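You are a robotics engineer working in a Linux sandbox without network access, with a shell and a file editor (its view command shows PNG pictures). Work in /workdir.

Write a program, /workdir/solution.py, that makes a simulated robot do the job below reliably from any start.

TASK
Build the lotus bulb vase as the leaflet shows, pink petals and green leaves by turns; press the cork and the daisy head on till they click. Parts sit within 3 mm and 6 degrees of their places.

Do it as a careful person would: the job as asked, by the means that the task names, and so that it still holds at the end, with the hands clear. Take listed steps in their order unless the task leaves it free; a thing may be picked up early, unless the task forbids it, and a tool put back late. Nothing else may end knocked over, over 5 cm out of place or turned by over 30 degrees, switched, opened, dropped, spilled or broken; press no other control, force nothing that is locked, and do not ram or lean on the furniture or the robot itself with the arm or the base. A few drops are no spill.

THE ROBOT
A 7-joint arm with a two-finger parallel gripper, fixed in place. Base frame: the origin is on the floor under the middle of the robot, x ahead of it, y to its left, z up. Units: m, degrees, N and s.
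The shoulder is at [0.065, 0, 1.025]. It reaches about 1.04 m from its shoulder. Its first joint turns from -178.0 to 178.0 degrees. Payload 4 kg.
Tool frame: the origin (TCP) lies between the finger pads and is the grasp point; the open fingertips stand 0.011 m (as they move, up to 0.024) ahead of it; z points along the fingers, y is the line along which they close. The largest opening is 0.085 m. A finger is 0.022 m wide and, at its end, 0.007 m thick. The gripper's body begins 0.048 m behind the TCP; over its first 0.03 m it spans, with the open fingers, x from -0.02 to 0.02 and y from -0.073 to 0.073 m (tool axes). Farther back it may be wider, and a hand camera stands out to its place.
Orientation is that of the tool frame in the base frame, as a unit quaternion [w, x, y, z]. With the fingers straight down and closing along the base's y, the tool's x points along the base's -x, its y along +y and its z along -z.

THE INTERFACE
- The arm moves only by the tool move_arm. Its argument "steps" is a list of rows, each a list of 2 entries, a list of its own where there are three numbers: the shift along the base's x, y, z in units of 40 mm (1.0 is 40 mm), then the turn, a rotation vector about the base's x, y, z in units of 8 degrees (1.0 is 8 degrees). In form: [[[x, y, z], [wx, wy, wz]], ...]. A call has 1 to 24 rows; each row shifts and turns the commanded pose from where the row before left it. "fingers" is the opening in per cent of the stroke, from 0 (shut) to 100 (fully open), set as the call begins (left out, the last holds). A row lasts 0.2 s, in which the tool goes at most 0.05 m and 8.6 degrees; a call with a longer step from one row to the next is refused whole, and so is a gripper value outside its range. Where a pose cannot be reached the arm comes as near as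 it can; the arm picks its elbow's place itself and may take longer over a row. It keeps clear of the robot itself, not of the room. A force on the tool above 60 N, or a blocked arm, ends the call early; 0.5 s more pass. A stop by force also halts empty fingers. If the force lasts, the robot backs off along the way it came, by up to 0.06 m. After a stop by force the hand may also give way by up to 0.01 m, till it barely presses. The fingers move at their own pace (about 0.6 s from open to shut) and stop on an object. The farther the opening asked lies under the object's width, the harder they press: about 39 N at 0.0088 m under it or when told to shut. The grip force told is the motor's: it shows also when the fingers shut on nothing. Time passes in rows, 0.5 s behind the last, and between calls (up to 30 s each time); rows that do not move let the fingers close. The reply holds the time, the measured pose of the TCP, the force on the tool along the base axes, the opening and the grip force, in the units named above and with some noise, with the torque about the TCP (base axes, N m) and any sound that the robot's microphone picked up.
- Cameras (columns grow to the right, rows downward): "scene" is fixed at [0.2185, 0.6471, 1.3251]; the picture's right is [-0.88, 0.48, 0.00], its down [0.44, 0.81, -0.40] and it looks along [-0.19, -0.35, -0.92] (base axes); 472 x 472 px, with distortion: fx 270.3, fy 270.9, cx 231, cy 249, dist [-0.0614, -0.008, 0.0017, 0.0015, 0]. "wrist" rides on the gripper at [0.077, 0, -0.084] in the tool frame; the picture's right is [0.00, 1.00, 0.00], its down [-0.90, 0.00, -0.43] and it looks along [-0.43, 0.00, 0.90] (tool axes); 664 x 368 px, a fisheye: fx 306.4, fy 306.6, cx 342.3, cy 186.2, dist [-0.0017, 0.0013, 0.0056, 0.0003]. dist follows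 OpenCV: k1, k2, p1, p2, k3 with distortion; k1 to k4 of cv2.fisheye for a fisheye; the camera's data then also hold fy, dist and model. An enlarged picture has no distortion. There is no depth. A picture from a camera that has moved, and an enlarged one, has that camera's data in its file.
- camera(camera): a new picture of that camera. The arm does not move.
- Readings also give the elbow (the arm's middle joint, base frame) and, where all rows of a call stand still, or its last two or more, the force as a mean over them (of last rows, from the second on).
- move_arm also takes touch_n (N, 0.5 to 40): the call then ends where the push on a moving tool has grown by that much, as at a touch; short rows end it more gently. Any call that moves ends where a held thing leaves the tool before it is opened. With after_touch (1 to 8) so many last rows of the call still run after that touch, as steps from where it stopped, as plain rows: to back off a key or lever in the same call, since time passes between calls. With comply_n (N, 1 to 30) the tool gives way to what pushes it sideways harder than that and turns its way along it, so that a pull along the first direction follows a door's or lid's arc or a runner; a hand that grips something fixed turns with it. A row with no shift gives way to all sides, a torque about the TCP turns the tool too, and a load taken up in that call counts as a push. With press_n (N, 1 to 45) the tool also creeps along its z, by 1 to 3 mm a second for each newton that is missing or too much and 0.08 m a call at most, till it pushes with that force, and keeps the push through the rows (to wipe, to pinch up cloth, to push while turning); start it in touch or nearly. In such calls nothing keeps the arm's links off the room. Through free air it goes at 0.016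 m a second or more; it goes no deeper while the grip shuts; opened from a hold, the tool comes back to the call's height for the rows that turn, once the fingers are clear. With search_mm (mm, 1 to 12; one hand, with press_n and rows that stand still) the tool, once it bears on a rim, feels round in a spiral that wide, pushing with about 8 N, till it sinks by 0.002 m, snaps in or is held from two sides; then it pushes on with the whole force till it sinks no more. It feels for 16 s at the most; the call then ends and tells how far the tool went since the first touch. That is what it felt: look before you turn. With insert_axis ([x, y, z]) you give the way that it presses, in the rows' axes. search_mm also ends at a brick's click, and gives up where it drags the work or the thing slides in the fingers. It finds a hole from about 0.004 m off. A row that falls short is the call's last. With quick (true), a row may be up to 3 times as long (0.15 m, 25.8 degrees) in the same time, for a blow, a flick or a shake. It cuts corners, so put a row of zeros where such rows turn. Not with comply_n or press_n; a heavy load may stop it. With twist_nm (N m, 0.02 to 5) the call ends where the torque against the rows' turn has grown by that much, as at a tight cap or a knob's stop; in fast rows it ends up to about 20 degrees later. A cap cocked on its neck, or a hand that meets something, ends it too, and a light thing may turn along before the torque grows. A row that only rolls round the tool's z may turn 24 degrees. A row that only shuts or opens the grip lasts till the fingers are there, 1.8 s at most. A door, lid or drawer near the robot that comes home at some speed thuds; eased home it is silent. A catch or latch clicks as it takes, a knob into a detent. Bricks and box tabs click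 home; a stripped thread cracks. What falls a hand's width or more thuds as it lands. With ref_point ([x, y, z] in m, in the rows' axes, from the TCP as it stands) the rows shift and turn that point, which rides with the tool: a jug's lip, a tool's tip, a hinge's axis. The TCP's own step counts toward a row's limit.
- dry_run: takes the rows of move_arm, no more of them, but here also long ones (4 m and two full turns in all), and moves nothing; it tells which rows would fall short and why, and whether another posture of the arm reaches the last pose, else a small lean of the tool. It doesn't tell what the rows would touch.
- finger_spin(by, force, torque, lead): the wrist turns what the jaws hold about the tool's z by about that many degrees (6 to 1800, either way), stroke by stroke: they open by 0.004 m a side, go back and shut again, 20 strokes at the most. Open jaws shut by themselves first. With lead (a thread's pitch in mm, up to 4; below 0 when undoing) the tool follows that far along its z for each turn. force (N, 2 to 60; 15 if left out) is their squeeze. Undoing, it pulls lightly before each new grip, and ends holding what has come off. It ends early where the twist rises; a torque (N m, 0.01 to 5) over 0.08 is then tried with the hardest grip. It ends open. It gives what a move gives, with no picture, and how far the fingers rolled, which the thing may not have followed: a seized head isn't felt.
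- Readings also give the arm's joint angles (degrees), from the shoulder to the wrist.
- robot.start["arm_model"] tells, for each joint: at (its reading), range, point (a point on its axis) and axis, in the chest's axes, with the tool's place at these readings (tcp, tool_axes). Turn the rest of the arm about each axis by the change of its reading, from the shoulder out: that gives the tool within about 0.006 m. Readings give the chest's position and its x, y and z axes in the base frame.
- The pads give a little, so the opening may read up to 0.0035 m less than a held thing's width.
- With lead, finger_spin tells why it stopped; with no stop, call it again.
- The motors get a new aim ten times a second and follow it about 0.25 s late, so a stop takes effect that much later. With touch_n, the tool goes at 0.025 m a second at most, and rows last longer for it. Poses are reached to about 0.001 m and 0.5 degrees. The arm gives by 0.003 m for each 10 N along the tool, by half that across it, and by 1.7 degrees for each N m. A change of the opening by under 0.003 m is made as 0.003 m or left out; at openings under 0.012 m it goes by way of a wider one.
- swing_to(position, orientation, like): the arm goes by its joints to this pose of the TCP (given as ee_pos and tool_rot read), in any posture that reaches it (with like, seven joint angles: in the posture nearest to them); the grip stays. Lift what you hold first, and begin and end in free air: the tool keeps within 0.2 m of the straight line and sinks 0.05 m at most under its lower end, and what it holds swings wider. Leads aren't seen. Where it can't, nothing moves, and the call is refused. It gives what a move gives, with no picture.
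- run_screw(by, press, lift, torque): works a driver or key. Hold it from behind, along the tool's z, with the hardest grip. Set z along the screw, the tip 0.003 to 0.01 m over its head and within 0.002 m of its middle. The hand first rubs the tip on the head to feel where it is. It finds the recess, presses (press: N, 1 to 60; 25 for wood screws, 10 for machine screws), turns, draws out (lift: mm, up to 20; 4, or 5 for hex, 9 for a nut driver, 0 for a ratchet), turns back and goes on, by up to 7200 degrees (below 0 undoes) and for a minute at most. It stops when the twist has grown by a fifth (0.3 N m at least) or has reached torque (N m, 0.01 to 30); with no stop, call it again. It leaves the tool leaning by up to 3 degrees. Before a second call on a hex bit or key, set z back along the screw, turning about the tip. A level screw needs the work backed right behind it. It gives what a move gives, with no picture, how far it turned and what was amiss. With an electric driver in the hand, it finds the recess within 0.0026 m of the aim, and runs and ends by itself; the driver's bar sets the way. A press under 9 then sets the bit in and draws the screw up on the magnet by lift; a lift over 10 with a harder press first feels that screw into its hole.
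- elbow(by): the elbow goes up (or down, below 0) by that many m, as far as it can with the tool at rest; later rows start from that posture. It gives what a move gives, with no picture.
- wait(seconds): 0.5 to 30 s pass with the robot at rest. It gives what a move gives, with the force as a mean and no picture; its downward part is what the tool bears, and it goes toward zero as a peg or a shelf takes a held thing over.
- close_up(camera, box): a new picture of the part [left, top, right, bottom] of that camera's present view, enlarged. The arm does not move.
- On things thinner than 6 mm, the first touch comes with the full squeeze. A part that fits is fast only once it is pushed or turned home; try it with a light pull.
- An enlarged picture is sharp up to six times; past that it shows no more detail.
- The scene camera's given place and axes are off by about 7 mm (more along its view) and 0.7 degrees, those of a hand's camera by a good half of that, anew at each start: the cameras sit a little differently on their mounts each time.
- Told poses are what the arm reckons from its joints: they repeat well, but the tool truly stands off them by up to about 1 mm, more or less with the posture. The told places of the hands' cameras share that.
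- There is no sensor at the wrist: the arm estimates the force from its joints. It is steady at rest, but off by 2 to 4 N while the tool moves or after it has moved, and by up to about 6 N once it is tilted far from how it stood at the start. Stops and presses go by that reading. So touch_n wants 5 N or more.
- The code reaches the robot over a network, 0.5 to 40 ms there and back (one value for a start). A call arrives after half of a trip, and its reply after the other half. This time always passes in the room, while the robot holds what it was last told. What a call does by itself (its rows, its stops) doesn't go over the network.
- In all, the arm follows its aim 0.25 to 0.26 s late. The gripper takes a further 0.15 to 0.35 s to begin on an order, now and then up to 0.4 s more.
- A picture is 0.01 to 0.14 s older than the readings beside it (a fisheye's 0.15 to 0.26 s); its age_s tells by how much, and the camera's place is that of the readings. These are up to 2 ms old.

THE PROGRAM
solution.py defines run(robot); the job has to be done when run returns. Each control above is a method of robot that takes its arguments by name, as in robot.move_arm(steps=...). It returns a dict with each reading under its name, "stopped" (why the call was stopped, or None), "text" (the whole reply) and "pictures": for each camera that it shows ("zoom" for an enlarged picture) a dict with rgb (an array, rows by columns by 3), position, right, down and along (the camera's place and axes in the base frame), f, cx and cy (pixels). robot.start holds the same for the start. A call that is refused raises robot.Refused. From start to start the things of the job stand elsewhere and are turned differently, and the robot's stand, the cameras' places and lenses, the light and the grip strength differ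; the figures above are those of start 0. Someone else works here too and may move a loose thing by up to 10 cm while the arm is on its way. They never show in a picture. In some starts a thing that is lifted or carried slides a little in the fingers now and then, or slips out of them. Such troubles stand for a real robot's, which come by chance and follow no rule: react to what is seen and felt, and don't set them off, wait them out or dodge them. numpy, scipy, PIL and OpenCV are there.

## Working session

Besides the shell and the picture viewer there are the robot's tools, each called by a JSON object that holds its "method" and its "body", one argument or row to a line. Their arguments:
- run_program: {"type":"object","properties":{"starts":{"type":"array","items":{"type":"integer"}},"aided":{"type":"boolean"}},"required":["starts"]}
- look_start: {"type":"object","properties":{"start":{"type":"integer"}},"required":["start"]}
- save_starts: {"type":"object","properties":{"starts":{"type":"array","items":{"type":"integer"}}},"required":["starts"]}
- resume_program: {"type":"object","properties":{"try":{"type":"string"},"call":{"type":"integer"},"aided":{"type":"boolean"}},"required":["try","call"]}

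Start 0 reads:
time: 0.0
ee_pos: [0.0281, 0.4498, 1.0189]
tool_rot: [0.0, 0.0, 1.0, 0.0]
ft_force: [0.0, 0.0, 0.0]
torque: [0.0, 0.0, 0.0]
grip_width: 0.0851
grasp_force: 0.1
joint angles: [93.6, 20.8, -0.4, 85.8, 0.2, 73.4, 86.0]
elbow: [0.0561, 0.15, 1.418]
chest position: [0.0001, -0.0, 1.0248]
chest axes: [[1.0, 0.0004, 0.0], [-0.0004, 1.0, 0.0], [0.0, 0.0, 1.0]]
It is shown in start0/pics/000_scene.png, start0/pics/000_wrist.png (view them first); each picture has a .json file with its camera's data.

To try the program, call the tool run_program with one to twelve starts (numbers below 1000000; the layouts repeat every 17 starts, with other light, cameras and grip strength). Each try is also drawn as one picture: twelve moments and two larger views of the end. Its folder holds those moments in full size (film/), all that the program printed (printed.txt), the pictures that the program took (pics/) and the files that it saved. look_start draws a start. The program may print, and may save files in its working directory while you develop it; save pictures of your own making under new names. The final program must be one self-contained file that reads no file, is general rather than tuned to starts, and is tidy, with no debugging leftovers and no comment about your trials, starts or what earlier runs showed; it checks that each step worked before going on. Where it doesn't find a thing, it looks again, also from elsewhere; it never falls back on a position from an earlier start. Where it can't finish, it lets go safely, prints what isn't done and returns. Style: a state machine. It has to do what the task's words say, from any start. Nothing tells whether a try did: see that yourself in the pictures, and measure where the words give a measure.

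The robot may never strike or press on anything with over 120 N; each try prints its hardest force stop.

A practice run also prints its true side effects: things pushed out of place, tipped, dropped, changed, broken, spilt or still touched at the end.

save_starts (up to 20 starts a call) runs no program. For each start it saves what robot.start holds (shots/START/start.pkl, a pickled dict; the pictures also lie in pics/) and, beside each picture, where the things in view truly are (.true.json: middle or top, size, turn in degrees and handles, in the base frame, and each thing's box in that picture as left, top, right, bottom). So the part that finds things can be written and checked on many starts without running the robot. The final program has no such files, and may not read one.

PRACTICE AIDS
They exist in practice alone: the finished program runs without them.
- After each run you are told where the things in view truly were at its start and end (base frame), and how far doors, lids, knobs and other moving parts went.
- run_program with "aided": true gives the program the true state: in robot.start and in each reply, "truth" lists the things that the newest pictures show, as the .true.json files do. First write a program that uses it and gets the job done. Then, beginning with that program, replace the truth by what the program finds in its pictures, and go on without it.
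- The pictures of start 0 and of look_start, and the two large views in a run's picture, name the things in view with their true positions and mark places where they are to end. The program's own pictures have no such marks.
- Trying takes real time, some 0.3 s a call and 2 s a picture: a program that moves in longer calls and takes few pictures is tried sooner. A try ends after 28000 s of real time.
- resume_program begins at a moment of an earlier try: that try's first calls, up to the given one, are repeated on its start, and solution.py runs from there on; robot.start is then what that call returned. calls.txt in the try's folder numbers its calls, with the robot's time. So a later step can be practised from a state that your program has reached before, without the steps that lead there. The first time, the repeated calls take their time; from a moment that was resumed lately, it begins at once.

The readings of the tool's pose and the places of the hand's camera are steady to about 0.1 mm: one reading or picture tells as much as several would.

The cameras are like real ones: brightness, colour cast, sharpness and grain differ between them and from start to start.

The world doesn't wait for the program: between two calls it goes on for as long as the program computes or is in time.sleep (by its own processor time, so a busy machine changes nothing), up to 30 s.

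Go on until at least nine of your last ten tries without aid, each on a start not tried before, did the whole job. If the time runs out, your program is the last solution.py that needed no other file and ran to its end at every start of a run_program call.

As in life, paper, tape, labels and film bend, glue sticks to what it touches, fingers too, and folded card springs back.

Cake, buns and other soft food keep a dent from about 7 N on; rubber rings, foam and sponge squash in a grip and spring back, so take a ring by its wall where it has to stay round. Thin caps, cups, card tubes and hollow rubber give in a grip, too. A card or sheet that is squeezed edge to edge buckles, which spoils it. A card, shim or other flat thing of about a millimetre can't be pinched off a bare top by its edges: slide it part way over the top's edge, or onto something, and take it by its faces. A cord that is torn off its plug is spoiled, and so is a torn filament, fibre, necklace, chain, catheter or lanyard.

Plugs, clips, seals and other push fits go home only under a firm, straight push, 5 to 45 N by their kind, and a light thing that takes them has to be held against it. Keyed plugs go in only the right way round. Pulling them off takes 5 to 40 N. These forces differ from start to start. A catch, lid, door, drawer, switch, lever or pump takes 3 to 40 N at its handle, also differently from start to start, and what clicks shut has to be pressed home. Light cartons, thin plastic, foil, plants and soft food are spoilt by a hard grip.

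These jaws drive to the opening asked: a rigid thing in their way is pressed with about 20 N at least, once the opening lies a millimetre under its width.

```bash
cd /workdir; ls -laR . | head -50; cat start0/pics/*.json; nproc; free -g; python3 -c "import cv2, scipy, numpy; print(cv2.__version__, scipy.__version__, numpy.__version__)"
```

```text
.:
total 16
drwxr-xr-x  4 agent agent 4096 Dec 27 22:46 .
drwxr-xr-x 22 root  root  4096 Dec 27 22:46 ..
drwxr-xr-x  2 agent agent 4096 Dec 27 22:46 pics
drwxr-xr-x  3 agent agent 4096 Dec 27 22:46 start0

./pics:
total 8
drwxr-xr-x 2 agent agent 4096 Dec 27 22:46 .
drwxr-xr-x 4 agent agent 4096 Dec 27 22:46 ..

./start0:
total 12
drwxr-xr-x 3 agent agent 4096 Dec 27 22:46 .
drwxr-xr-x 4 agent agent 4096 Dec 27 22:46 ..
drwxr-xr-x 2 agent agent 4096 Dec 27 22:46 pics

./start0/pics:
total 696
drwxr-xr-x 2 agent agent   4096 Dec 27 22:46 .
drwxr-xr-x 3 agent agent   4096 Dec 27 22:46 ..
-rw-r--r-- 1 agent agent    274 Jan  1  1970 000_scene.json
-rw-r--r-- 1 agent agent 348995 Jan  1  1970 000_scene.png
-rw-r--r-- 1 agent agent    273 Jan  1  1970 000_wrist.json
-rw-r--r-- 1 agent agent 339980 Jan  1  1970 000_wrist.png
{"position": [0.2185, 0.6471, 1.3251], "right": [-0.8797, 0.4755, 0.0], "down": [0.4359, 0.8064, -0.3995], "along": [-0.19, -0.3515, -0.9167], "f": 270.3, "cx": 231.0, "cy": 249.0, "fy": 270.9, "dist": [-0.0614, -0.008, 0.0017, 0.0015, 0], "model": "radial", "age_s": 0.028}{"position": [-0.0489, 0.4487, 1.1034], "right": [-0.0013, 1.0, -0.0002], "down": [0.9027, 0.0011, 0.4304], "along": [0.4304, 0.0004, -0.9027], "f": 306.4, "cx": 342.3, "cy": 186.2, "fy": 306.6, "dist": [-0.0017, 0.0013, 0.0056, 0.0003], "model": "fisheye", "age_s": 0.203}2
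               total        used        free      shared  buff/cache   available
Mem:               3           0           3           0           0           3
Swap:              0           0           0
4.12.0 1.16.1 2.3.5
```

View /workdir/start0/pics/000_scene.png

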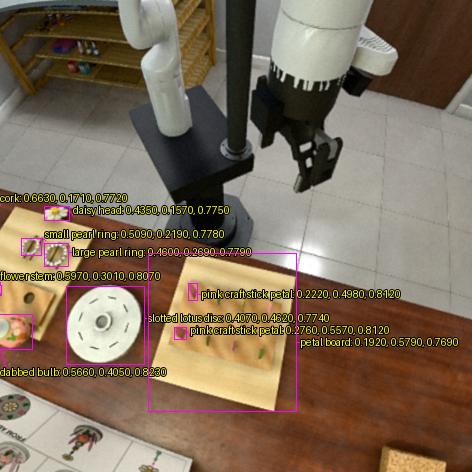

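View /workdir/start0/pics/000_wrist.png

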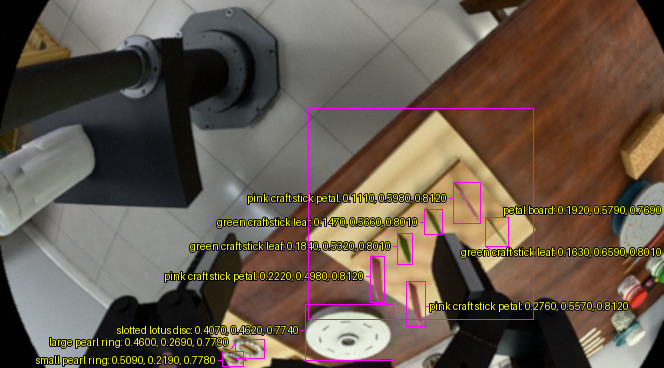

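{"method": "save_starts", "body": {
  "starts": [0,1,2,3,4,5,6,7,8,9,10,11,12,13,14,15,16]
}}

```text
shots/0: start.pkl, pics/000_scene.true.json, pics/000_wrist.true.json
shots/1: start.pkl, pics/000_scene.true.json, pics/000_wrist.true.json
shots/2: start.pkl, pics/000_scene.true.json, pics/000_wrist.true.json
shots/3: start.pkl, pics/000_scene.true.json, pics/000_wrist.true.json
shots/4: start.pkl, pics/000_scene.true.json, pics/000_wrist.true.json
shots/5: start.pkl, pics/000_scene.true.json, pics/000_wrist.true.json
shots/6: start.pkl, pics/000_scene.true.json, pics/000_wrist.true.json
shots/7: start.pkl, pics/000_scene.true.json, pics/000_wrist.true.json
shots/8: start.pkl, pics/000_scene.true.json, pics/000_wrist.true.json
shots/9: start.pkl, pics/000_scene.true.json, pics/000_wrist.true.json
shots/10: start.pkl, pics/000_scene.true.json, pics/000_wrist.true.json
shots/11: start.pkl, pics/000_scene.true.json, pics/000_wrist.true.json
shots/12: start.pkl, pics/000_scene.true.json, pics/000_wrist.true.json
shots/13: start.pkl, pics/000_scene.true.json, pics/000_wrist.true.json
shots/14: start.pkl, pics/000_scene.true.json, pics/000_wrist.true.json
shots/15: start.pkl, pics/000_scene.true.json, pics/000_wrist.true.json
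shots/16: start.pkl, pics/000_scene.true.json, pics/000_wrist.true.json
```

{"method": "look_start", "body": {
  "start": 1
}}

```text
time: 0.0
ee_pos: [0.3082, 0.3411, 1.0834]
tool_rot: [0.0, 0.0, 1.0, 0.0]
ft_force: [0.0, 0.0, 0.0]
torque: [0.0, 0.0, 0.0]
grip_width: 0.0853
grasp_force: 0.1
joint angles: [54.5, 15.1, 1.0, 81.9, -0.3, 83.0, 126.5]
elbow: [0.128, 0.086, 1.4311]
chest position: [-0.0001, 0.0001, 1.0248]
chest axes: [[1.0, 0.0004, 0.0], [-0.0004, 1.0, 0.0], [0.0, 0.0, 1.0]]
pictures: runs/002_start1/pics/000_scene.png, runs/002_start1/pics/000_wrist.png
```

```bash
cd /workdir; ls shots/0 shots/0/pics; cat shots/0/pics/000_scene.true.json; echo; cat shots/0/pics/000_wrist.true.json; python3 -c "
import pickle
d=pickle.load(open('shots/0/start.pkl','rb'))
for k,v in d.items():
    if k!='pictures': print(k,v)
for k,v in d['pictures'].items():
    print(k,{a:(b if a!='rgb' else b.shape) for a,b in v.items()})
"
```

```text
shots/0:
pics
start.pkl

shots/0/pics:
000_scene.json
000_scene.png
000_scene.true.json
000_wrist.json
000_wrist.png
000_wrist.true.json
{"time_s": 0.0, "things": [{"name": "slotted lotus disc", "centre": [0.407, 0.462, 0.774], "size": [0.15, 0.15, 0.028], "yaw": 140.0, "tilt": 0, "foot_top_z": [0.76, 0.788], "box": [66, 286, 144, 364]}, {"name": "pink craft stick petal", "centre": [0.111, 0.598, 0.812], "size": [0.018, 0.002, 0.088], "yaw": 48.0, "tilt": 3, "foot_top_z": [0.768, 0.856]}, {"name": "green craft stick leaf", "centre": [0.184, 0.532, 0.801], "size": [0.018, 0.002, 0.066], "yaw": 48.0, "tilt": 0, "foot_top_z": [0.768, 0.834]}, {"name": "green craft stick leaf", "centre": [0.147, 0.566, 0.801], "size": [0.018, 0.002, 0.066], "yaw": 48.0, "tilt": 0, "foot_top_z": [0.768, 0.834]}, {"name": "pink craft stick petal", "centre":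 [0.222, 0.498, 0.812], "size": [0.018, 0.002, 0.088], "yaw": 48.0, "tilt": 3, "foot_top_z": [0.768, 0.856], "box": [188, 283, 197, 300]}, {"name": "green craft stick leaf", "centre": [0.163, 0.659, 0.801], "size": [0.018, 0.002, 0.066], "yaw": 48.0, "tilt": 0, "foot_top_z": [0.768, 0.834]}, {"name": "pink craft stick petal", "centre": [0.276, 0.557, 0.812], "size": [0.018, 0.002, 0.088], "yaw": 48.0, "tilt": 3, "foot_top_z": [0.768, 0.856], "box": [174, 327, 186, 339]}, {"name": "large pearl ring", "centre": [0.46, 0.269, 0.779], "size": [0.055, 0.052, 0.008], "yaw": -45.0, "tilt": 0, "foot_top_z": [0.775, 0.783], "box": [44, 243, 68, 266]}, {"name": "dabbed bulb", "centre": [0.566, 0.405, 0.823], "size": [0.06, 0.06, 0.11], "yaw": 107.0, "tilt": 0, "foot_top_z": [0.768, 0.878], "box": [-22, 314, 32, 349]}, {"name": "small pearl ring", "centre": [0.509, 0.219, 0.778], "size": [0.044, 0.042, 0.006], "yaw": -45.0, "tilt": 0, "foot_top_z": [0.775, 0.781], "box": [21, 238, 41, 255]}, {"name": "flower stem", "centre": [0.597, 0.301, 0.807], "size": [0.013, 0.013, 0.078], "yaw": -45.0, "tilt": 0, "foot_top_z": [0.768, 0.846], "box": [-25, 285, 1, 295]}, {"name": "cork", "centre": [0.663, 0.171, 0.772], "size": [0.027, 0.027, 0.022], "yaw": 66.0, "tilt": 67, "foot_top_z": [0.751, 0.792], "box": [-38, 253, -24, 266]}, {"name": "daisy head", "centre": [0.435, 0.157, 0.775], "size": [0.056, 0.056, 0.022], "yaw": 100.0, "tilt": 27, "foot_top_z": [0.747, 0.802], "box": [44, 206, 69, 220]}, {"name": "petal board", "centre": [0.192, 0.579, 0.769], "size": [0.24, 0.26, 0.018], "yaw": -42.0, "tilt": 0, "foot_top_z": [0.76, 0.778], "box": [148, 253, 296, 411]}]}
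{"time_s": 0.0, "things": [{"name": "slotted lotus disc", "centre": [0.407, 0.462, 0.774], "size": [0.15, 0.15, 0.028], "yaw": 140.0, "tilt": 0, "foot_top_z": [0.76, 0.788], "box": [305, 304, 393, 360]}, {"name": "pink craft stick petal", "centre": [0.111, 0.598, 0.812], "size": [0.018, 0.002, 0.088], "yaw": 48.0, "tilt": 3, "foot_top_z": [0.768, 0.856], "box": [453, 182, 480, 223]}, {"name": "green craft stick leaf", "centre": [0.184, 0.532, 0.801], "size": [0.018, 0.002, 0.066], "yaw": 48.0, "tilt": 0, "foot_top_z": [0.768, 0.834], "box": [397, 233, 412, 264]}, {"name": "green craft stick leaf", "centre": [0.147, 0.566, 0.801], "size": [0.018, 0.002, 0.066], "yaw": 48.0, "tilt": 0, "foot_top_z": [0.768, 0.834], "box": [424, 209, 442, 234]}, {"name": "pink craft stick petal", "centre": [0.222, 0.498, 0.812], "size": [0.018, 0.002, 0.088], "yaw": 48.0, "tilt": 3, "foot_top_z": [0.768, 0.856], "box": [370, 256, 384, 302]}, {"name": "green craft stick leaf", "centre": [0.163, 0.659, 0.801], "size": [0.018, 0.002, 0.066], "yaw": 48.0, "tilt": 0, "foot_top_z": [0.768, 0.834], "box": [485, 217, 508, 246]}, {"name": "pink craft stick petal", "centre": [0.276, 0.557, 0.812], "size": [0.018, 0.002, 0.088], "yaw": 48.0, "tilt": 3, "foot_top_z": [0.768, 0.856], "box": [406, 281, 425, 326]}, {"name": "large pearl ring", "centre": [0.46, 0.269, 0.779], "size": [0.055, 0.052, 0.008], "yaw": -45.0, "tilt": 0, "foot_top_z": [0.775, 0.783], "box": [235, 339, 264, 358]}, {"name": "dabbed bulb", "centre": [0.566, 0.405, 0.823], "size": [0.06, 0.06, 0.11], "yaw": 107.0, "tilt": 0, "foot_top_z": [0.768, 0.878]}, {"name": "small pearl ring", "centre": [0.509, 0.219, 0.778], "size": [0.044, 0.042, 0.006], "yaw": -45.0, "tilt": 0, "foot_top_z": [0.775, 0.781], "box": [222, 351, 243, 366]}, {"name":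 "flower stem", "centre": [0.597, 0.301, 0.807], "size": [0.013, 0.013, 0.078], "yaw": -45.0, "tilt": 0, "foot_top_z": [0.768, 0.846]}, {"name": "cork", "centre": [0.663, 0.171, 0.772], "size": [0.027, 0.027, 0.022], "yaw": 66.0, "tilt": 67, "foot_top_z": [0.751, 0.792]}, {"name": "daisy head", "centre": [0.435, 0.157, 0.775], "size": [0.056, 0.056, 0.022], "yaw": 100.0, "tilt": 27, "foot_top_z": [0.747, 0.802]}, {"name": "petal board", "centre": [0.192, 0.579, 0.769], "size": [0.24, 0.26, 0.018], "yaw": -42.0, "tilt": 0, "foot_top_z": [0.76, 0.778], "box": [308, 108, 533, 319]}]}stopped None
text time: 0.0
ee_pos: [0.0281, 0.4498, 1.0189]
tool_rot: [0.0, 0.0, 1.0, 0.0]
ft_force: [0.0, 0.0, 0.0]
torque: [0.0, 0.0, 0.0]
grip_width: 0.0851
grasp_force: 0.1
joint angles: [93.6, 20.8, -0.4, 85.8, 0.2, 73.4, 86.0]
elbow: [0.0561, 0.15, 1.418]
chest position: [0.0001, -0.0, 1.0248]
chest axes: [[1.0, 0.0004, 0.0], [-0.0004, 1.0, 0.0], [0.0, 0.0, 1.0]]
time 0.0
ee_pos [0.0281, 0.4498, 1.0189]
tool_rot [0.0, 0.0, 1.0, 0.0]
ft_force [0.0, 0.0, 0.0]
torque [0.0, 0.0, 0.0]
grip_width 0.0851
grasp_force 0.1
joint angles [93.6, 20.8, -0.4, 85.8, 0.2, 73.4, 86.0]
elbow [0.0561, 0.15, 1.418]
chest position [0.0001, -0.0, 1.0248]
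chest axes [[1.0, 0.0004, 0.0], [-0.0004, 1.0, 0.0], [0.0, 0.0, 1.0]]
arm_model {'at': [93.58, 20.82, -0.42, 85.77, 0.18, 73.41, 85.96], 'range': [[-175.0, 175.0], [-126.0, 126.0], [-175.0, 175.0], [2.0, 145.0], [-175.0, 175.0], [-117.0, 117.0], [-175.0, 175.0]], 'point': [[0.06, 0.0, -0.1284], [0.0654, 0.0003, 0.0], [0.0671, 0.0753, 0.1966], [0.056, 0.1495, 0.3933], [0.0357, 0.3484, 0.3338], [0.0284, 0.4496, 0.3036], [0.0283, 0.4496, 0.1361]], 'axis': [[0.0, 0.0, 1.0], [-0.9981, -0.0624, 0.0], [0.0222, -0.3547, -0.9347], [-0.9976, -0.0692, 0.0026], [0.067, -0.9561, 0.2854], [-0.9975, -0.0701, -0.0004], [-0.0004, 0.0, 1.0]], 'slides': [False, False, False, False, False, False, False], 'tcp': [0.0284, 0.4496, -0.0059], 'tool_axes': [[-1.0, 0.0003, -0.0004], [0.0003, 1.0, 0.0], [0.0004, 0.0, -1.0]]}
scene {'position': array([0.2185, 0.6471, 1.3251]), 'right': array([-0.8797,  0.4755,  0.    ]), 'down': array([ 0.4359,  0.8064, -0.3995]), 'along': array([-0.19  , -0.3515, -0.9167]), 'f': 270.3, 'cx': 231.0, 'cy': 249.0, 'fy': 270.9, 'dist': array([-0.0614, -0.008 ,  0.0017,  0.0015,  0.    ]), 'model': 'radial', 'age_s': 0.028, 'rgb': (472, 472, 3)}
wrist {'position': array([-0.0489,  0.4487,  1.1034]), 'right': array([-1.3e-03,  1.0e+00, -2.0e-04]), 'down': array([0.9027, 0.0011, 0.4304]), 'along': array([ 4.304e-01,  4.000e-04, -9.027e-01]), 'f': 306.4, 'cx': 342.3, 'cy': 186.2, 'fy': 306.6, 'dist': array([-0.0017,  0.0013,  0.0056,  0.0003]), 'model': 'fisheye', 'age_s': 0.203, 'rgb': (368, 664, 3)}
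```

View /workdir/runs/002_start1/pics/000_scene.png

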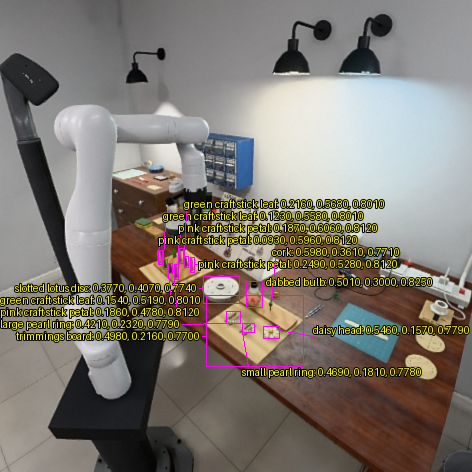

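View /workdir/runs/002_start1/pics/000_wrist.png

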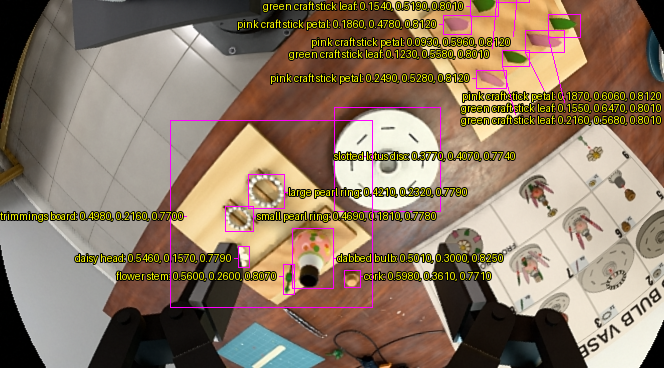

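```bash
cd /workdir; mkdir -p tmp; python3 -c "
import pickle, numpy as np, cv2
W=[];S=[]
for i in range(17):
    d=pickle.load(open(f'shots/{i}/start.pkl','rb'))
    w=d['pictures']['wrist'];s=d['pictures']['scene']
    print(i,d['ee_pos'],d['tool_rot'],w['rgb'].shape,w['f'],w['cx'],w['cy'],w['model'],s['rgb'].shape,s['position'],s['f'],s.get('model'), d['chest position'], d['joint angles'])
    a=w['rgb'].copy(); cv2.putText(a,str(i),(5,30),0,1,(255,0,255),2); W.append(cv2.resize(a,(664,368)))
    a=s['rgb'].copy(); cv2.putText(a,str(i),(5,30),0,1,(255,0,255),2); S.append(cv2.resize(a,(472,472)))
W.append(W[0]*0);S.append(S[0]*0)
for k in range(2):
    cv2.imwrite(f'tmp/w{k}.png',np.vstack([np.hstack(W[k*9+r*3:k*9+r*3+3]) for r in range(3)])[:,:,::-1])
    cv2.imwrite(f'tmp/s{k}.png',np.vstack([np.hstack(S[k*9+r*3:k*9+r*3+3]) for r in range(3)])[:,:,::-1])
"
```

```text
0 [0.0281, 0.4498, 1.0189] [0.0, 0.0, 1.0, 0.0] (368, 664, 3) 306.4 342.3 186.2 fisheye (472, 472, 3) [0.2185 0.6471 1.3251] 270.3 radial [0.0001, -0.0, 1.0248] [93.6, 20.8, -0.4, 85.8, 0.2, 73.4, 86.0]
1 [0.3082, 0.3411, 1.0834] [0.0, 0.0, 1.0, 0.0] (368, 664, 3) 306.4 342.3 186.2 fisheye (472, 472, 3) [ 0.4003 -0.493   1.4918] 276.4 radial [-0.0001, 0.0001, 1.0248] [54.5, 15.1, 1.0, 81.9, -0.3, 83.0, 126.5]
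2 [0.1958, 0.321, 1.108] [0.0, 0.003, 1.0, 0.0] (368, 664, 3) 306.4 342.3 186.2 fisheye (472, 472, 3) [0.0536 0.6457 1.33  ] 271.7 radial [-0.0001, 0.0, 1.0245] [66.5, 4.8, -0.4, 90.0, 0.0, 85.2, 112.8]
3 [0.2343, 0.3955, 1.0582] [0.0, -0.001, 1.0, 0.001] (368, 664, 3) 306.4 342.3 186.2 fisheye (472, 472, 3) [ 0.2226 -0.6445  1.3305] 272.0 radial [-0.0, -0.0001, 1.0249] [65.4, 17.1, -0.9, 83.9, 0.2, 79.0, 113.8]
4 [0.2324, 0.2957, 1.1063] [0.0, -0.001, 1.0, 0.0] (368, 664, 3) 306.4 342.3 186.2 fisheye (472, 472, 3) [0.3993 0.6464 1.4887] 278.0 radial [0.0002, -0.0001, 1.0249] [59.3, 4.0, -0.2, 91.3, 0.0, 84.7, 120.6]
5 [0.4667, 0.2789, 1.0604] [0.001, 0.0, 1.0, 0.001] (368, 664, 3) 306.4 342.3 186.2 fisheye (472, 472, 3) [ 0.4005 -0.6424  1.3331] 281.9 radial [-0.0001, -0.0, 1.0247] [25.2, 26.3, -15.2, 70.6, 6.7, 83.8, 140.4]
6 [0.4661, -0.0524, 1.0236] [0.0, -0.002, 1.0, 0.0] (368, 664, 3) 306.4 342.3 186.2 fisheye (472, 472, 3) [0.2243 0.6465 1.33  ] 271.6 radial [0.0001, 0.0, 1.0249] [45.2, 36.8, 89.8, 94.6, -36.9, 86.2, -132.4]
7 [0.2394, 0.392, 1.0426] [0.0, -0.001, 1.0, 0.0] (368, 664, 3) 306.4 342.3 186.2 fisheye (472, 472, 3) [0.4003 0.6466 1.4851] 295.3 radial [0.0002, 0.0, 1.0249] [65.4, 17.4, 0.3, 86.2, -0.1, 76.4, 115.0]
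8 [0.0794, 0.4559, 1.0393] [0.0, 0.0, 1.0, 0.0] (368, 664, 3) 306.4 342.3 186.2 fisheye (472, 472, 3) [ 0.4001 -0.4923  1.4934] 270.8 radial [-0.0001, -0.0, 1.0247] [86.3, 20.9, -1.6, 81.8, 0.6, 77.3, 92.1]
9 [0.4172, 0.0764, 1.1033] [-0.001, 0.0, 1.0, 0.001] (368, 664, 3) 306.4 342.3 186.2 fisheye (472, 472, 3) [ 0.4009 -0.493   1.4919] 295.3 radial [0.0001, -0.0, 1.0249] [-43.6, 24.6, -82.8, 86.7, 24.3, 90.0, 141.5]
10 [0.4559, 0.058, 1.0682] [0.0, -0.001, 1.0, 0.0] (368, 664, 3) 306.4 342.3 186.2 fisheye (472, 472, 3) [ 0.4008 -0.6434  1.4878] 272.2 radial [0.0001, -0.0, 1.0248] [-35.2, 23.2, -63.6, 86.7, 20.8, 83.0, 150.9]
11 [0.4261, 0.3028, 1.0332] [0.001, 0.0, 1.0, 0.0] (368, 664, 3) 306.4 342.3 186.2 fisheye (472, 472, 3) [0.3989 0.6449 1.4897] 272.6 radial [0.0, -0.0, 1.0246] [34.4, 23.9, -7.9, 78.8, 3.3, 77.5, 137.7]
12 [0.3187, 0.3325, 1.0472] [0.001, -0.001, 1.0, 0.001] (368, 664, 3) 306.4 342.3 186.2 fisheye (472, 472, 3) [ 0.3993 -0.6425  1.4893] 270.8 radial [0.0, 0.0, 1.0248] [52.4, 15.8, 0.5, 87.7, -0.1, 76.4, 128.3]
13 [0.2729, 0.3702, 1.0273] [0.0, 0.0, 1.0, 0.0] (368, 664, 3) 306.4 342.3 186.2 fisheye (472, 472, 3) [0.401  0.6476 1.3282] 270.5 radial [-0.0, -0.0, 1.0249] [59.0, 17.4, -1.3, 89.2, 0.4, 73.4, 119.7]
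14 [0.2065, 0.4111, 1.0891] [0.0, -0.001, 1.0, 0.001] (368, 664, 3) 306.4 342.3 186.2 fisheye (472, 472, 3) [ 0.4006 -0.4934  1.4912] 281.4 radial [0.0002, -0.0001, 1.0248] [69.3, 17.0, -1.3, 78.2, 0.3, 84.7, 109.6]
15 [0.4562, 0.0588, 1.0238] [0.001, 0.0, 1.0, 0.0] (368, 664, 3) 306.4 342.3 186.2 fisheye (472, 472, 3) [ 0.2198 -0.6414  1.4863] 277.5 radial [0.0001, 0.0001, 1.025] [-35.3, 26.0, -64.1, 93.0, 24.0, 76.2, 147.6]
16 [0.4537, 0.0747, 1.105] [0.0, 0.0, 1.0, 0.0] (368, 664, 3) 306.4 342.3 186.2 fisheye (472, 472, 3) [0.0526 0.4965 1.4856] 270.4 radial [-0.0, -0.0002, 1.0248] [-32.8, 22.9, -65.5, 80.6, 20.7, 89.5, 148.9]
```

View /workdir/tmp/w0.png

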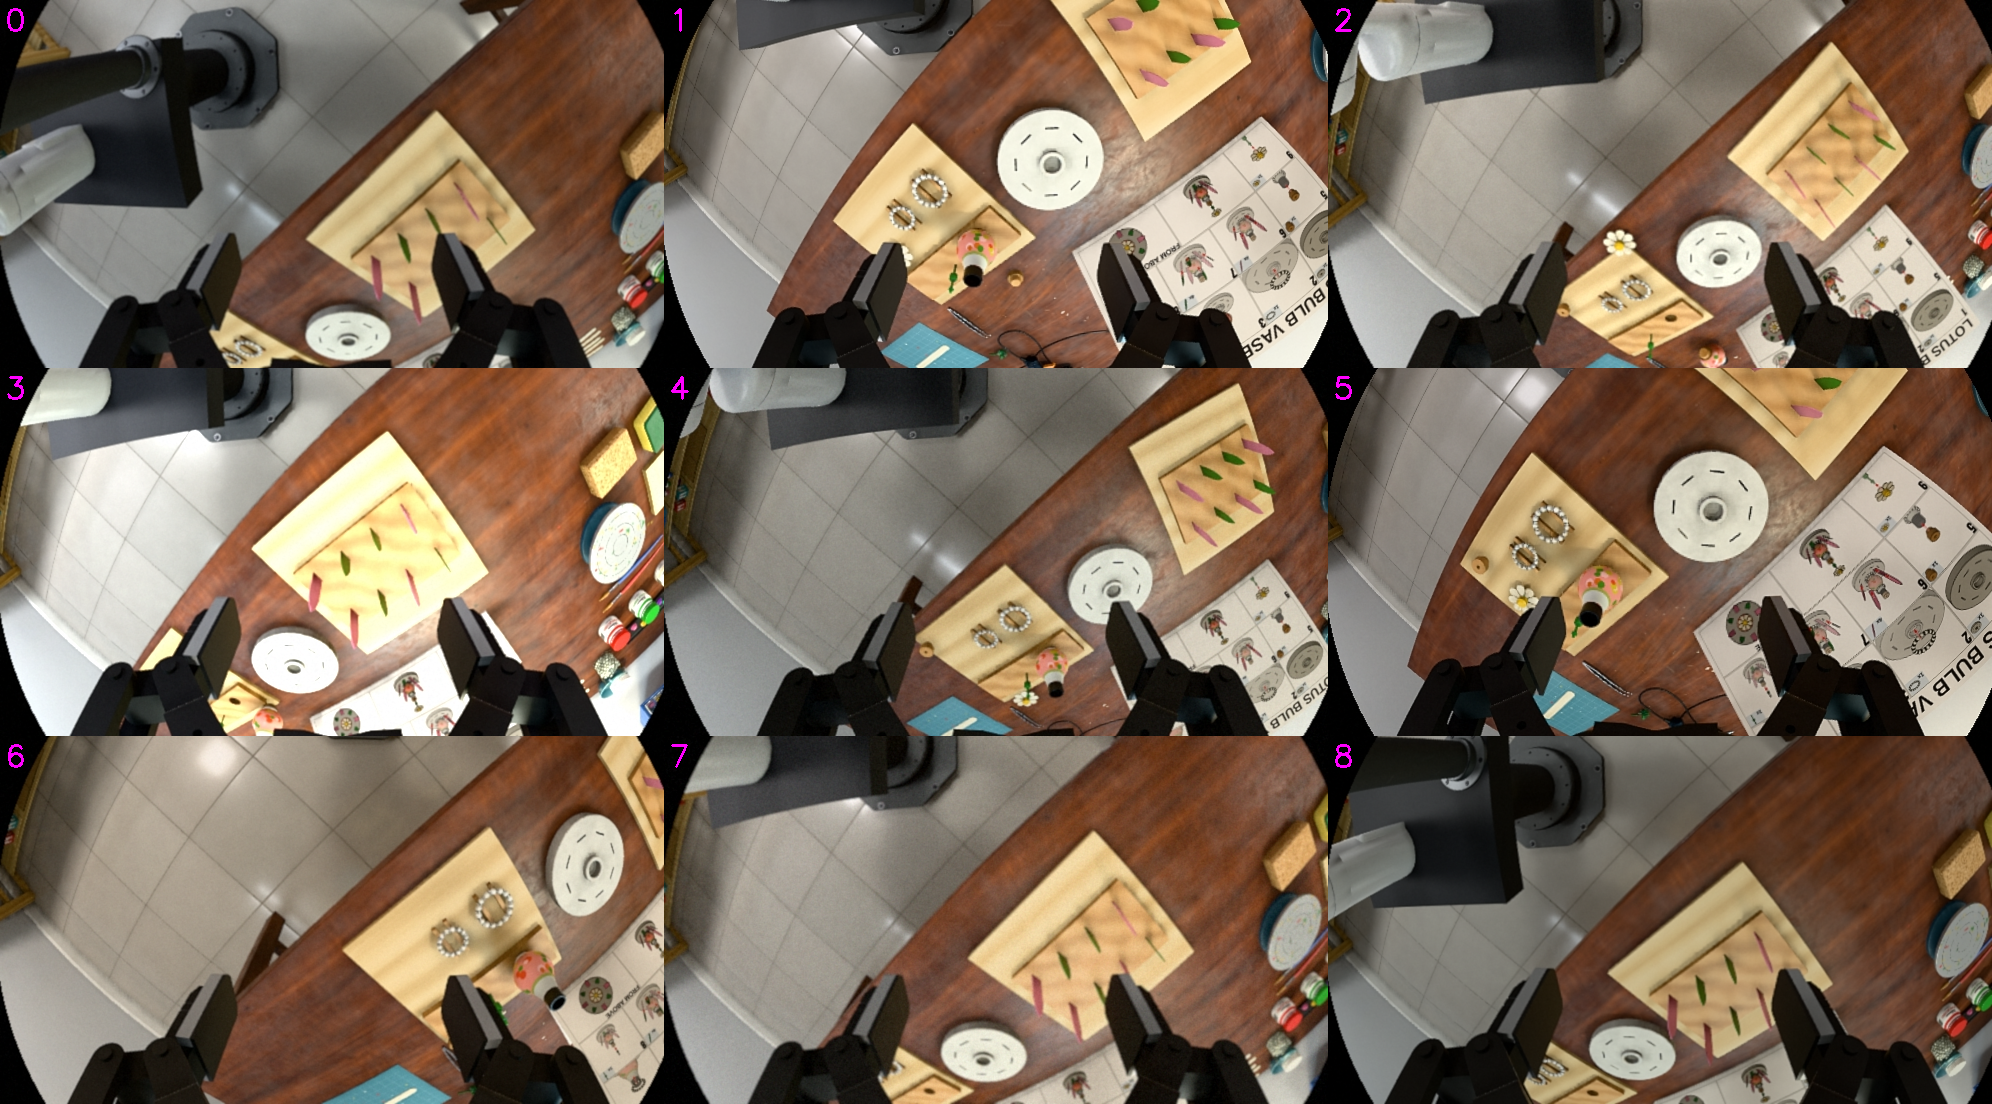

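View /workdir/tmp/s0.png

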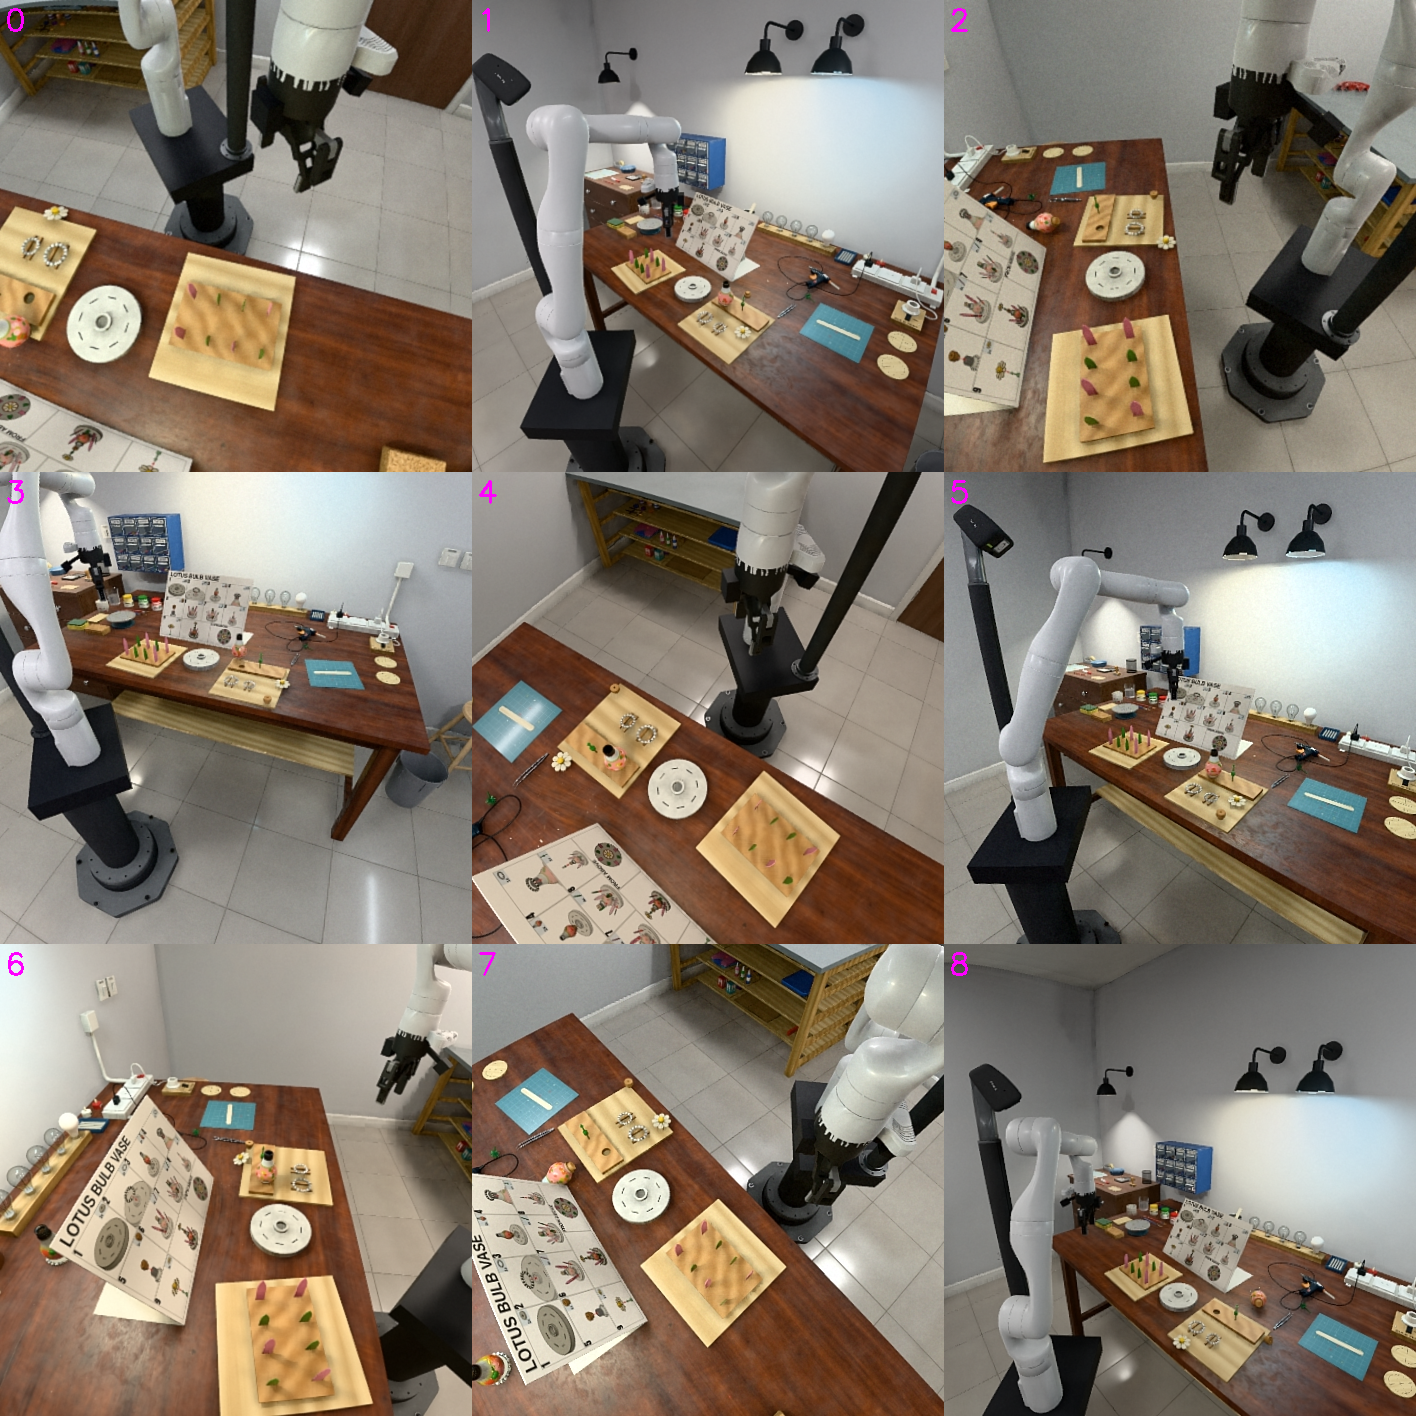

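```bash
cd /workdir; python3 -c "
import json
for i in range(17):
    T={}
    for c in ('scene','wrist'):
        for t in json.load(open(f'shots/{i}/pics/000_{c}.true.json'))['things']:
            T[(t['name'],tuple(t['centre']))]=t
    print('---',i)
    for k,t in sorted(T.items()):
        if 'stick' in t['name'] and i>1: continue
        print('  ',t['name'][:18].ljust(18),t['centre'],t['size'] if i<2 else '',t['yaw'],t['tilt'],t['foot_top_z'],{a:b for a,b in t.items() if a not in ('name','centre','size','yaw','tilt','foot_top_z','box')} or '')
"
```

```text
--- 0
   cork               [0.663, 0.171, 0.772] [0.027, 0.027, 0.022] 66.0 67 [0.751, 0.792] 
   dabbed bulb        [0.566, 0.405, 0.823] [0.06, 0.06, 0.11] 107.0 0 [0.768, 0.878] 
   daisy head         [0.435, 0.157, 0.775] [0.056, 0.056, 0.022] 100.0 27 [0.747, 0.802] 
   flower stem        [0.597, 0.301, 0.807] [0.013, 0.013, 0.078] -45.0 0 [0.768, 0.846] 
   green craft stick  [0.147, 0.566, 0.801] [0.018, 0.002, 0.066] 48.0 0 [0.768, 0.834] 
   green craft stick  [0.163, 0.659, 0.801] [0.018, 0.002, 0.066] 48.0 0 [0.768, 0.834] 
   green craft stick  [0.184, 0.532, 0.801] [0.018, 0.002, 0.066] 48.0 0 [0.768, 0.834] 
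   large pearl ring   [0.46, 0.269, 0.779] [0.055, 0.052, 0.008] -45.0 0 [0.775, 0.783] 
   petal board        [0.192, 0.579, 0.769] [0.24, 0.26, 0.018] -42.0 0 [0.76, 0.778] 
   pink craft stick p [0.111, 0.598, 0.812] [0.018, 0.002, 0.088] 48.0 3 [0.768, 0.856] 
   pink craft stick p [0.222, 0.498, 0.812] [0.018, 0.002, 0.088] 48.0 3 [0.768, 0.856] 
   pink craft stick p [0.276, 0.557, 0.812] [0.018, 0.002, 0.088] 48.0 3 [0.768, 0.856] 
   slotted lotus disc [0.407, 0.462, 0.774] [0.15, 0.15, 0.028] 140.0 0 [0.76, 0.788] 
   small pearl ring   [0.509, 0.219, 0.778] [0.044, 0.042, 0.006] -45.0 0 [0.775, 0.781] 
--- 1
   cork               [0.598, 0.361, 0.771] [0.027, 0.027, 0.022] 75.0 180 [0.76, 0.782] 
   dabbed bulb        [0.501, 0.3, 0.825] [0.06, 0.06, 0.11] -47.0 0 [0.77, 0.88] 
   daisy head         [0.546, 0.157, 0.779] [0.056, 0.056, 0.022] -47.0 0 [0.768, 0.79] 
   flower stem        [0.56, 0.26, 0.807] [0.013, 0.013, 0.078] -47.0 0 [0.768, 0.846] 
   green craft stick  [0.123, 0.558, 0.801] [0.018, 0.002, 0.066] 38.0 0 [0.768, 0.834] 
   green craft stick  [0.154, 0.519, 0.801] [0.018, 0.002, 0.066] 38.0 0 [0.768, 0.834] 
   green craft stick  [0.155, 0.647, 0.801] [0.018, 0.002, 0.066] 38.0 0 [0.768, 0.834] 
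   green craft stick  [0.216, 0.568, 0.801] [0.018, 0.002, 0.066] 38.0 0 [0.768, 0.834] 
   large pearl ring   [0.421, 0.232, 0.779] [0.055, 0.052, 0.008] -47.0 0 [0.775, 0.783] 
   pink craft stick p [0.093, 0.596, 0.812] [0.018, 0.002, 0.088] 38.0 3 [0.768, 0.856] 
   pink craft stick p [0.186, 0.478, 0.812] [0.018, 0.002, 0.088] 38.0 3 [0.768, 0.856] 
   pink craft stick p [0.187, 0.606, 0.812] [0.018, 0.002, 0.088] 38.0 3 [0.768, 0.856] 
   pink craft stick p [0.249, 0.528, 0.812] [0.018, 0.002, 0.088] 38.0 3 [0.768, 0.856] 
   slotted lotus disc [0.377, 0.407, 0.774] [0.15, 0.15, 0.028] -42.0 0 [0.76, 0.788] 
   small pearl ring   [0.469, 0.181, 0.778] [0.044, 0.042, 0.006] -47.0 0 [0.775, 0.781] 
   trimmings board    [0.498, 0.216, 0.77] [0.24, 0.26, 0.02] -47.0 0 [0.76, 0.78] 
--- 2
   cork               [0.601, 0.101, 0.779]  177.0 0 [0.768, 0.79] 
   dabbed bulb        [0.762, 0.429, 0.786]  136.0 105 [0.732, 0.841] 
   daisy head         [0.429, 0.237, 0.771]  -7.0 0 [0.76, 0.782] 
   flower stem        [0.672, 0.283, 0.807]  -49.0 0 [0.768, 0.846] 
   large pearl ring   [0.532, 0.261, 0.779]  -49.0 0 [0.775, 0.783] 
   petal board        [0.261, 0.587, 0.769]  -39.0 0 [0.76, 0.778] 
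   slotted lotus disc [0.451, 0.411, 0.774]  -43.0 0 [0.76, 0.788] 
   small pearl ring   [0.578, 0.208, 0.778]  -49.0 0 [0.775, 0.781] 
--- 3
   cork               [0.646, -0.047, 0.779]  -32.0 0 [0.768, 0.79] 
   dabbed bulb        [0.689, 0.251, 0.823]  -145.0 0 [0.768, 0.878] 
   daisy head         [0.747, 0.016, 0.779]  -40.0 0 [0.768, 0.79] 
   large pearl ring   [0.587, 0.11, 0.779]  -46.0 0 [0.775, 0.783] 
   petal board        [0.351, 0.447, 0.769]  -49.0 0 [0.76, 0.778] 
   slotted lotus disc [0.547, 0.317, 0.774]  -41.0 0 [0.76, 0.788] 
   small pearl ring   [0.636, 0.06, 0.778]  -46.0 0 [0.775, 0.781] 
--- 4
   cork               [0.553, 0.141, 0.779]  -14.0 0 [0.768, 0.79] 
   dabbed bulb        [0.56, 0.374, 0.825]  -48.0 0 [0.77, 0.88] 
   daisy head         [0.718, 0.334, 0.771]  -32.0 0 [0.76, 0.782] 
   flower stem        [0.618, 0.332, 0.807]  -48.0 0 [0.768, 0.846] 
   large pearl ring   [0.479, 0.307, 0.779]  -48.0 0 [0.775, 0.783] 
   slotted lotus disc [0.42, 0.47, 0.774]  -47.0 0 [0.76, 0.788] 
   small pearl ring   [0.526, 0.255, 0.778]  -48.0 0 [0.775, 0.781] 
--- 5
   cork               [0.584, -0.013, 0.779]  -67.0 0 [0.768, 0.79] 
   dabbed bulb        [0.602, 0.191, 0.825]  -46.0 0 [0.77, 0.88] 
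   daisy head         [0.65, 0.049, 0.779]  -46.0 0 [0.768, 0.79] 
   flower stem        [0.662, 0.151, 0.807]  -46.0 0 [0.768, 0.846] 
   large pearl ring   [0.524, 0.121, 0.779]  -46.0 0 [0.775, 0.783] 
   lotus leaflet      [0.622, 0.532, 0.893]  -41.0 0 [0.76, 1.025] 
   slotted lotus disc [0.506, 0.338, 0.774]  -49.0 0 [0.76, 0.788] 
   small pearl ring   [0.572, 0.071, 0.778]  -46.0 0 [0.775, 0.781] 
--- 6
   cork               [0.761, 0.136, 0.779]  72.0 0 [0.768, 0.79] 
   dabbed bulb        [0.607, 0.21, 0.825]  -46.0 0 [0.77, 0.88] 
   daisy head         [0.73, 0.198, 0.775]  -53.0 27 [0.75, 0.8] 
   flower stem        [0.666, 0.17, 0.807]  -46.0 0 [0.768, 0.846] 
   large pearl ring   [0.527, 0.141, 0.779]  -46.0 0 [0.775, 0.783] 
   slotted lotus disc [0.461, 0.296, 0.774]  -49.0 0 [0.76, 0.788] 
   small pearl ring   [0.575, 0.09, 0.778]  -46.0 0 [0.775, 0.781] 
   trimmings board    [0.604, 0.125, 0.77]  -46.0 0 [0.76, 0.78] 
--- 7
   cork               [0.703, -0.022, 0.779]  -143.0 0 [0.768, 0.79] 
   dabbed bulb        [0.83, 0.325, 0.786]  -49.0 105 [0.734, 0.839] 
   daisy head         [0.576, 0.113, 0.779]  94.0 0 [0.768, 0.79] 
   flower stem        [0.774, 0.195, 0.807]  -45.0 0 [0.768, 0.846] 
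   large pearl ring   [0.636, 0.163, 0.779]  -45.0 0 [0.775, 0.783] 
   petal board        [0.388, 0.516, 0.769]  -42.0 0 [0.76, 0.778] 
   slotted lotus disc [0.592, 0.353, 0.774]  -142.0 0 [0.76, 0.788] 
   small pearl ring   [0.686, 0.113, 0.778]  -45.0 0 [0.775, 0.781] 
--- 8
   cork               [0.719, 0.179, 0.772]  -6.0 67 [0.751, 0.792] 
   dabbed bulb        [0.74, 0.368, 0.787]  -18.0 105 [0.739, 0.834] 
   daisy head         [0.437, 0.168, 0.779]  61.0 0 [0.768, 0.79] 
   flower stem        [0.628, 0.26, 0.807]  -45.0 0 [0.768, 0.846] 
   large pearl ring   [0.489, 0.228, 0.779]  -45.0 0 [0.775, 0.783] 
   petal board        [0.276, 0.545, 0.769]  -47.0 0 [0.76, 0.778] 
   slotted lotus disc [0.431, 0.393, 0.774]  -44.0 0 [0.76, 0.788] 
   small pearl ring   [0.539, 0.179, 0.778]  -45.0 0 [0.775, 0.781] 
--- 9
   cork               [0.508, 0.01, 0.779]  -39.0 0 [0.768, 0.79] 
   dabbed bulb        [0.495, 0.232, 0.825]  -45.0 0 [0.77, 0.88] 
   daisy head         [0.545, 0.09, 0.779]  -45.0 0 [0.768, 0.79] 
   flower stem        [0.555, 0.193, 0.807]  -45.0 0 [0.768, 0.846] 
   large pearl ring   [0.417, 0.161, 0.779]  -45.0 0 [0.775, 0.783] 
   slotted lotus disc [0.369, 0.34, 0.774]  -40.0 0 [0.76, 0.788] 
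   small pearl ring   [0.467, 0.112, 0.778]  -45.0 0 [0.775, 0.781] 
   trimmings board    [0.495, 0.147, 0.77]  -45.0 0 [0.76, 0.78] 
--- 10
   cork               [0.648, 0.284, 0.772]  153.0 90 [0.755, 0.79] 
   dabbed bulb        [0.537, 0.269, 0.825]  -45.0 0 [0.77, 0.88] 
   daisy head         [0.53, 0.026, 0.779]  57.0 0 [0.768, 0.79] 
   flower stem        [0.597, 0.23, 0.807]  -45.0 0 [0.768, 0.846] 
   large pearl ring   [0.46, 0.198, 0.779]  -45.0 0 [0.775, 0.783] 
   slotted lotus disc [0.413, 0.372, 0.774]  -132.0 0 [0.76, 0.788] 
   small pearl ring   [0.509, 0.149, 0.778]  -45.0 0 [0.775, 0.781] 
   trimmings board    [0.537, 0.184, 0.77]  -45.0 0 [0.76, 0.78] 
--- 11
   cork               [0.673, 0.051, 0.779]  -107.0 0 [0.768, 0.79] 
   dabbed bulb        [0.602, 0.191, 0.825]  -45.0 0 [0.77, 0.88] 
   daisy head         [0.701, 0.203, 0.771]  -134.0 0 [0.76, 0.782] 
   large pearl ring   [0.523, 0.121, 0.779]  -45.0 0 [0.775, 0.783] 
   lotus leaflet      [0.617, 0.547, 0.893]  -53.0 0 [0.76, 1.025] 
   petal board        [0.299, 0.457, 0.769]  -46.0 0 [0.76, 0.778] 
   slotted lotus disc [0.491, 0.338, 0.774]  -47.0 0 [0.76, 0.788] 
   small pearl ring   [0.572, 0.071, 0.778]  -45.0 0 [0.775, 0.781] 
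--- 12
   cork               [0.669, 0.204, 0.779]  31.0 0 [0.768, 0.79] 
   dabbed bulb        [0.598, 0.179, 0.825]  -42.0 0 [0.77, 0.88] 
   daisy head         [0.423, 0.103, 0.771]  -7.0 0 [0.76, 0.782] 
   large pearl ring   [0.524, 0.105, 0.779]  -42.0 0 [0.775, 0.783] 
   lotus leaflet      [0.575, 0.581, 0.893]  -43.0 0 [0.76, 1.025] 
   petal board        [0.262, 0.447, 0.769]  -44.0 0 [0.76, 0.778] 
   slotted lotus disc [0.467, 0.298, 0.774]  137.0 0 [0.76, 0.788] 
   small pearl ring   [0.576, 0.058, 0.778]  -42.0 0 [0.775, 0.781] 
--- 13
   cork               [0.771, 0.233, 0.772]  -125.0 67 [0.751, 0.792] 
   dabbed bulb        [0.784, 0.419, 0.786]  -65.0 104 [0.732, 0.84] 
   daisy head         [0.498, 0.182, 0.779]  -120.0 0 [0.768, 0.791] 
   flower stem        [0.668, 0.301, 0.807]  -45.0 0 [0.768, 0.846] 
   large pearl ring   [0.53, 0.269, 0.779]  -45.0 0 [0.775, 0.783] 
   petal board        [0.283, 0.566, 0.769]  -42.0 0 [0.76, 0.778] 
   slotted lotus disc [0.461, 0.425, 0.774]  -53.0 0 [0.76, 0.788] 
   small pearl ring   [0.58, 0.219, 0.778]  -45.0 0 [0.775, 0.781] 
--- 14
   cork               [0.38, 0.168, 0.779]  -129.0 0 [0.768, 0.79] 
   dabbed bulb        [0.682, 0.366, 0.786]  -53.0 105 [0.732, 0.841] 
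   daisy head         [0.488, 0.032, 0.771]  159.0 0 [0.76, 0.783] 
   flower stem        [0.591, 0.231, 0.807]  -45.0 0 [0.768, 0.846] 
   large pearl ring   [0.453, 0.2, 0.779]  -45.0 0 [0.775, 0.783] 
   petal board        [0.223, 0.551, 0.769]  -44.0 0 [0.76, 0.778] 
   slotted lotus disc [0.392, 0.357, 0.774]  -38.0 0 [0.76, 0.788] 
   small pearl ring   [0.502, 0.15, 0.778]  -45.0 0 [0.775, 0.781] 
--- 15
   cork               [0.638, 0.103, 0.779]  -123.0 0 [0.768, 0.79] 
   dabbed bulb        [0.705, 0.294, 0.825]  -43.0 0 [0.77, 0.88] 
   daisy head         [0.761, 0.155, 0.779]  -43.0 0 [0.768, 0.79] 
   large pearl ring   [0.631, 0.221, 0.779]  -43.0 0 [0.775, 0.783] 
   slotted lotus disc [0.558, 0.383, 0.774]  -38.0 0 [0.76, 0.788] 
   small pearl ring   [0.682, 0.173, 0.778]  -43.0 0 [0.775, 0.781] 
   trimmings board    [0.709, 0.21, 0.77]  -43.0 0 [0.76, 0.78] 
--- 16
   cork               [0.522, 0.03, 0.779]  31.0 0 [0.768, 0.79] 
   dabbed bulb        [0.747, 0.305, 0.786]  137.0 104 [0.738, 0.834] 
   daisy head         [0.452, 0.092, 0.779]  -134.0 0 [0.768, 0.79] 
   flower stem        [0.664, 0.155, 0.807]  -43.0 0 [0.768, 0.846] 
   large pearl ring   [0.528, 0.118, 0.779]  -43.0 0 [0.775, 0.783] 
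   slotted lotus disc [0.505, 0.337, 0.774]  -150.0 0 [0.76, 0.788] 
   small pearl ring   [0.579, 0.07, 0.778]  -43.0 0 [0.775, 0.781] 
   trimmings board    [0.606, 0.106, 0.77]  -43.0 0 [0.76, 0.78] 
```

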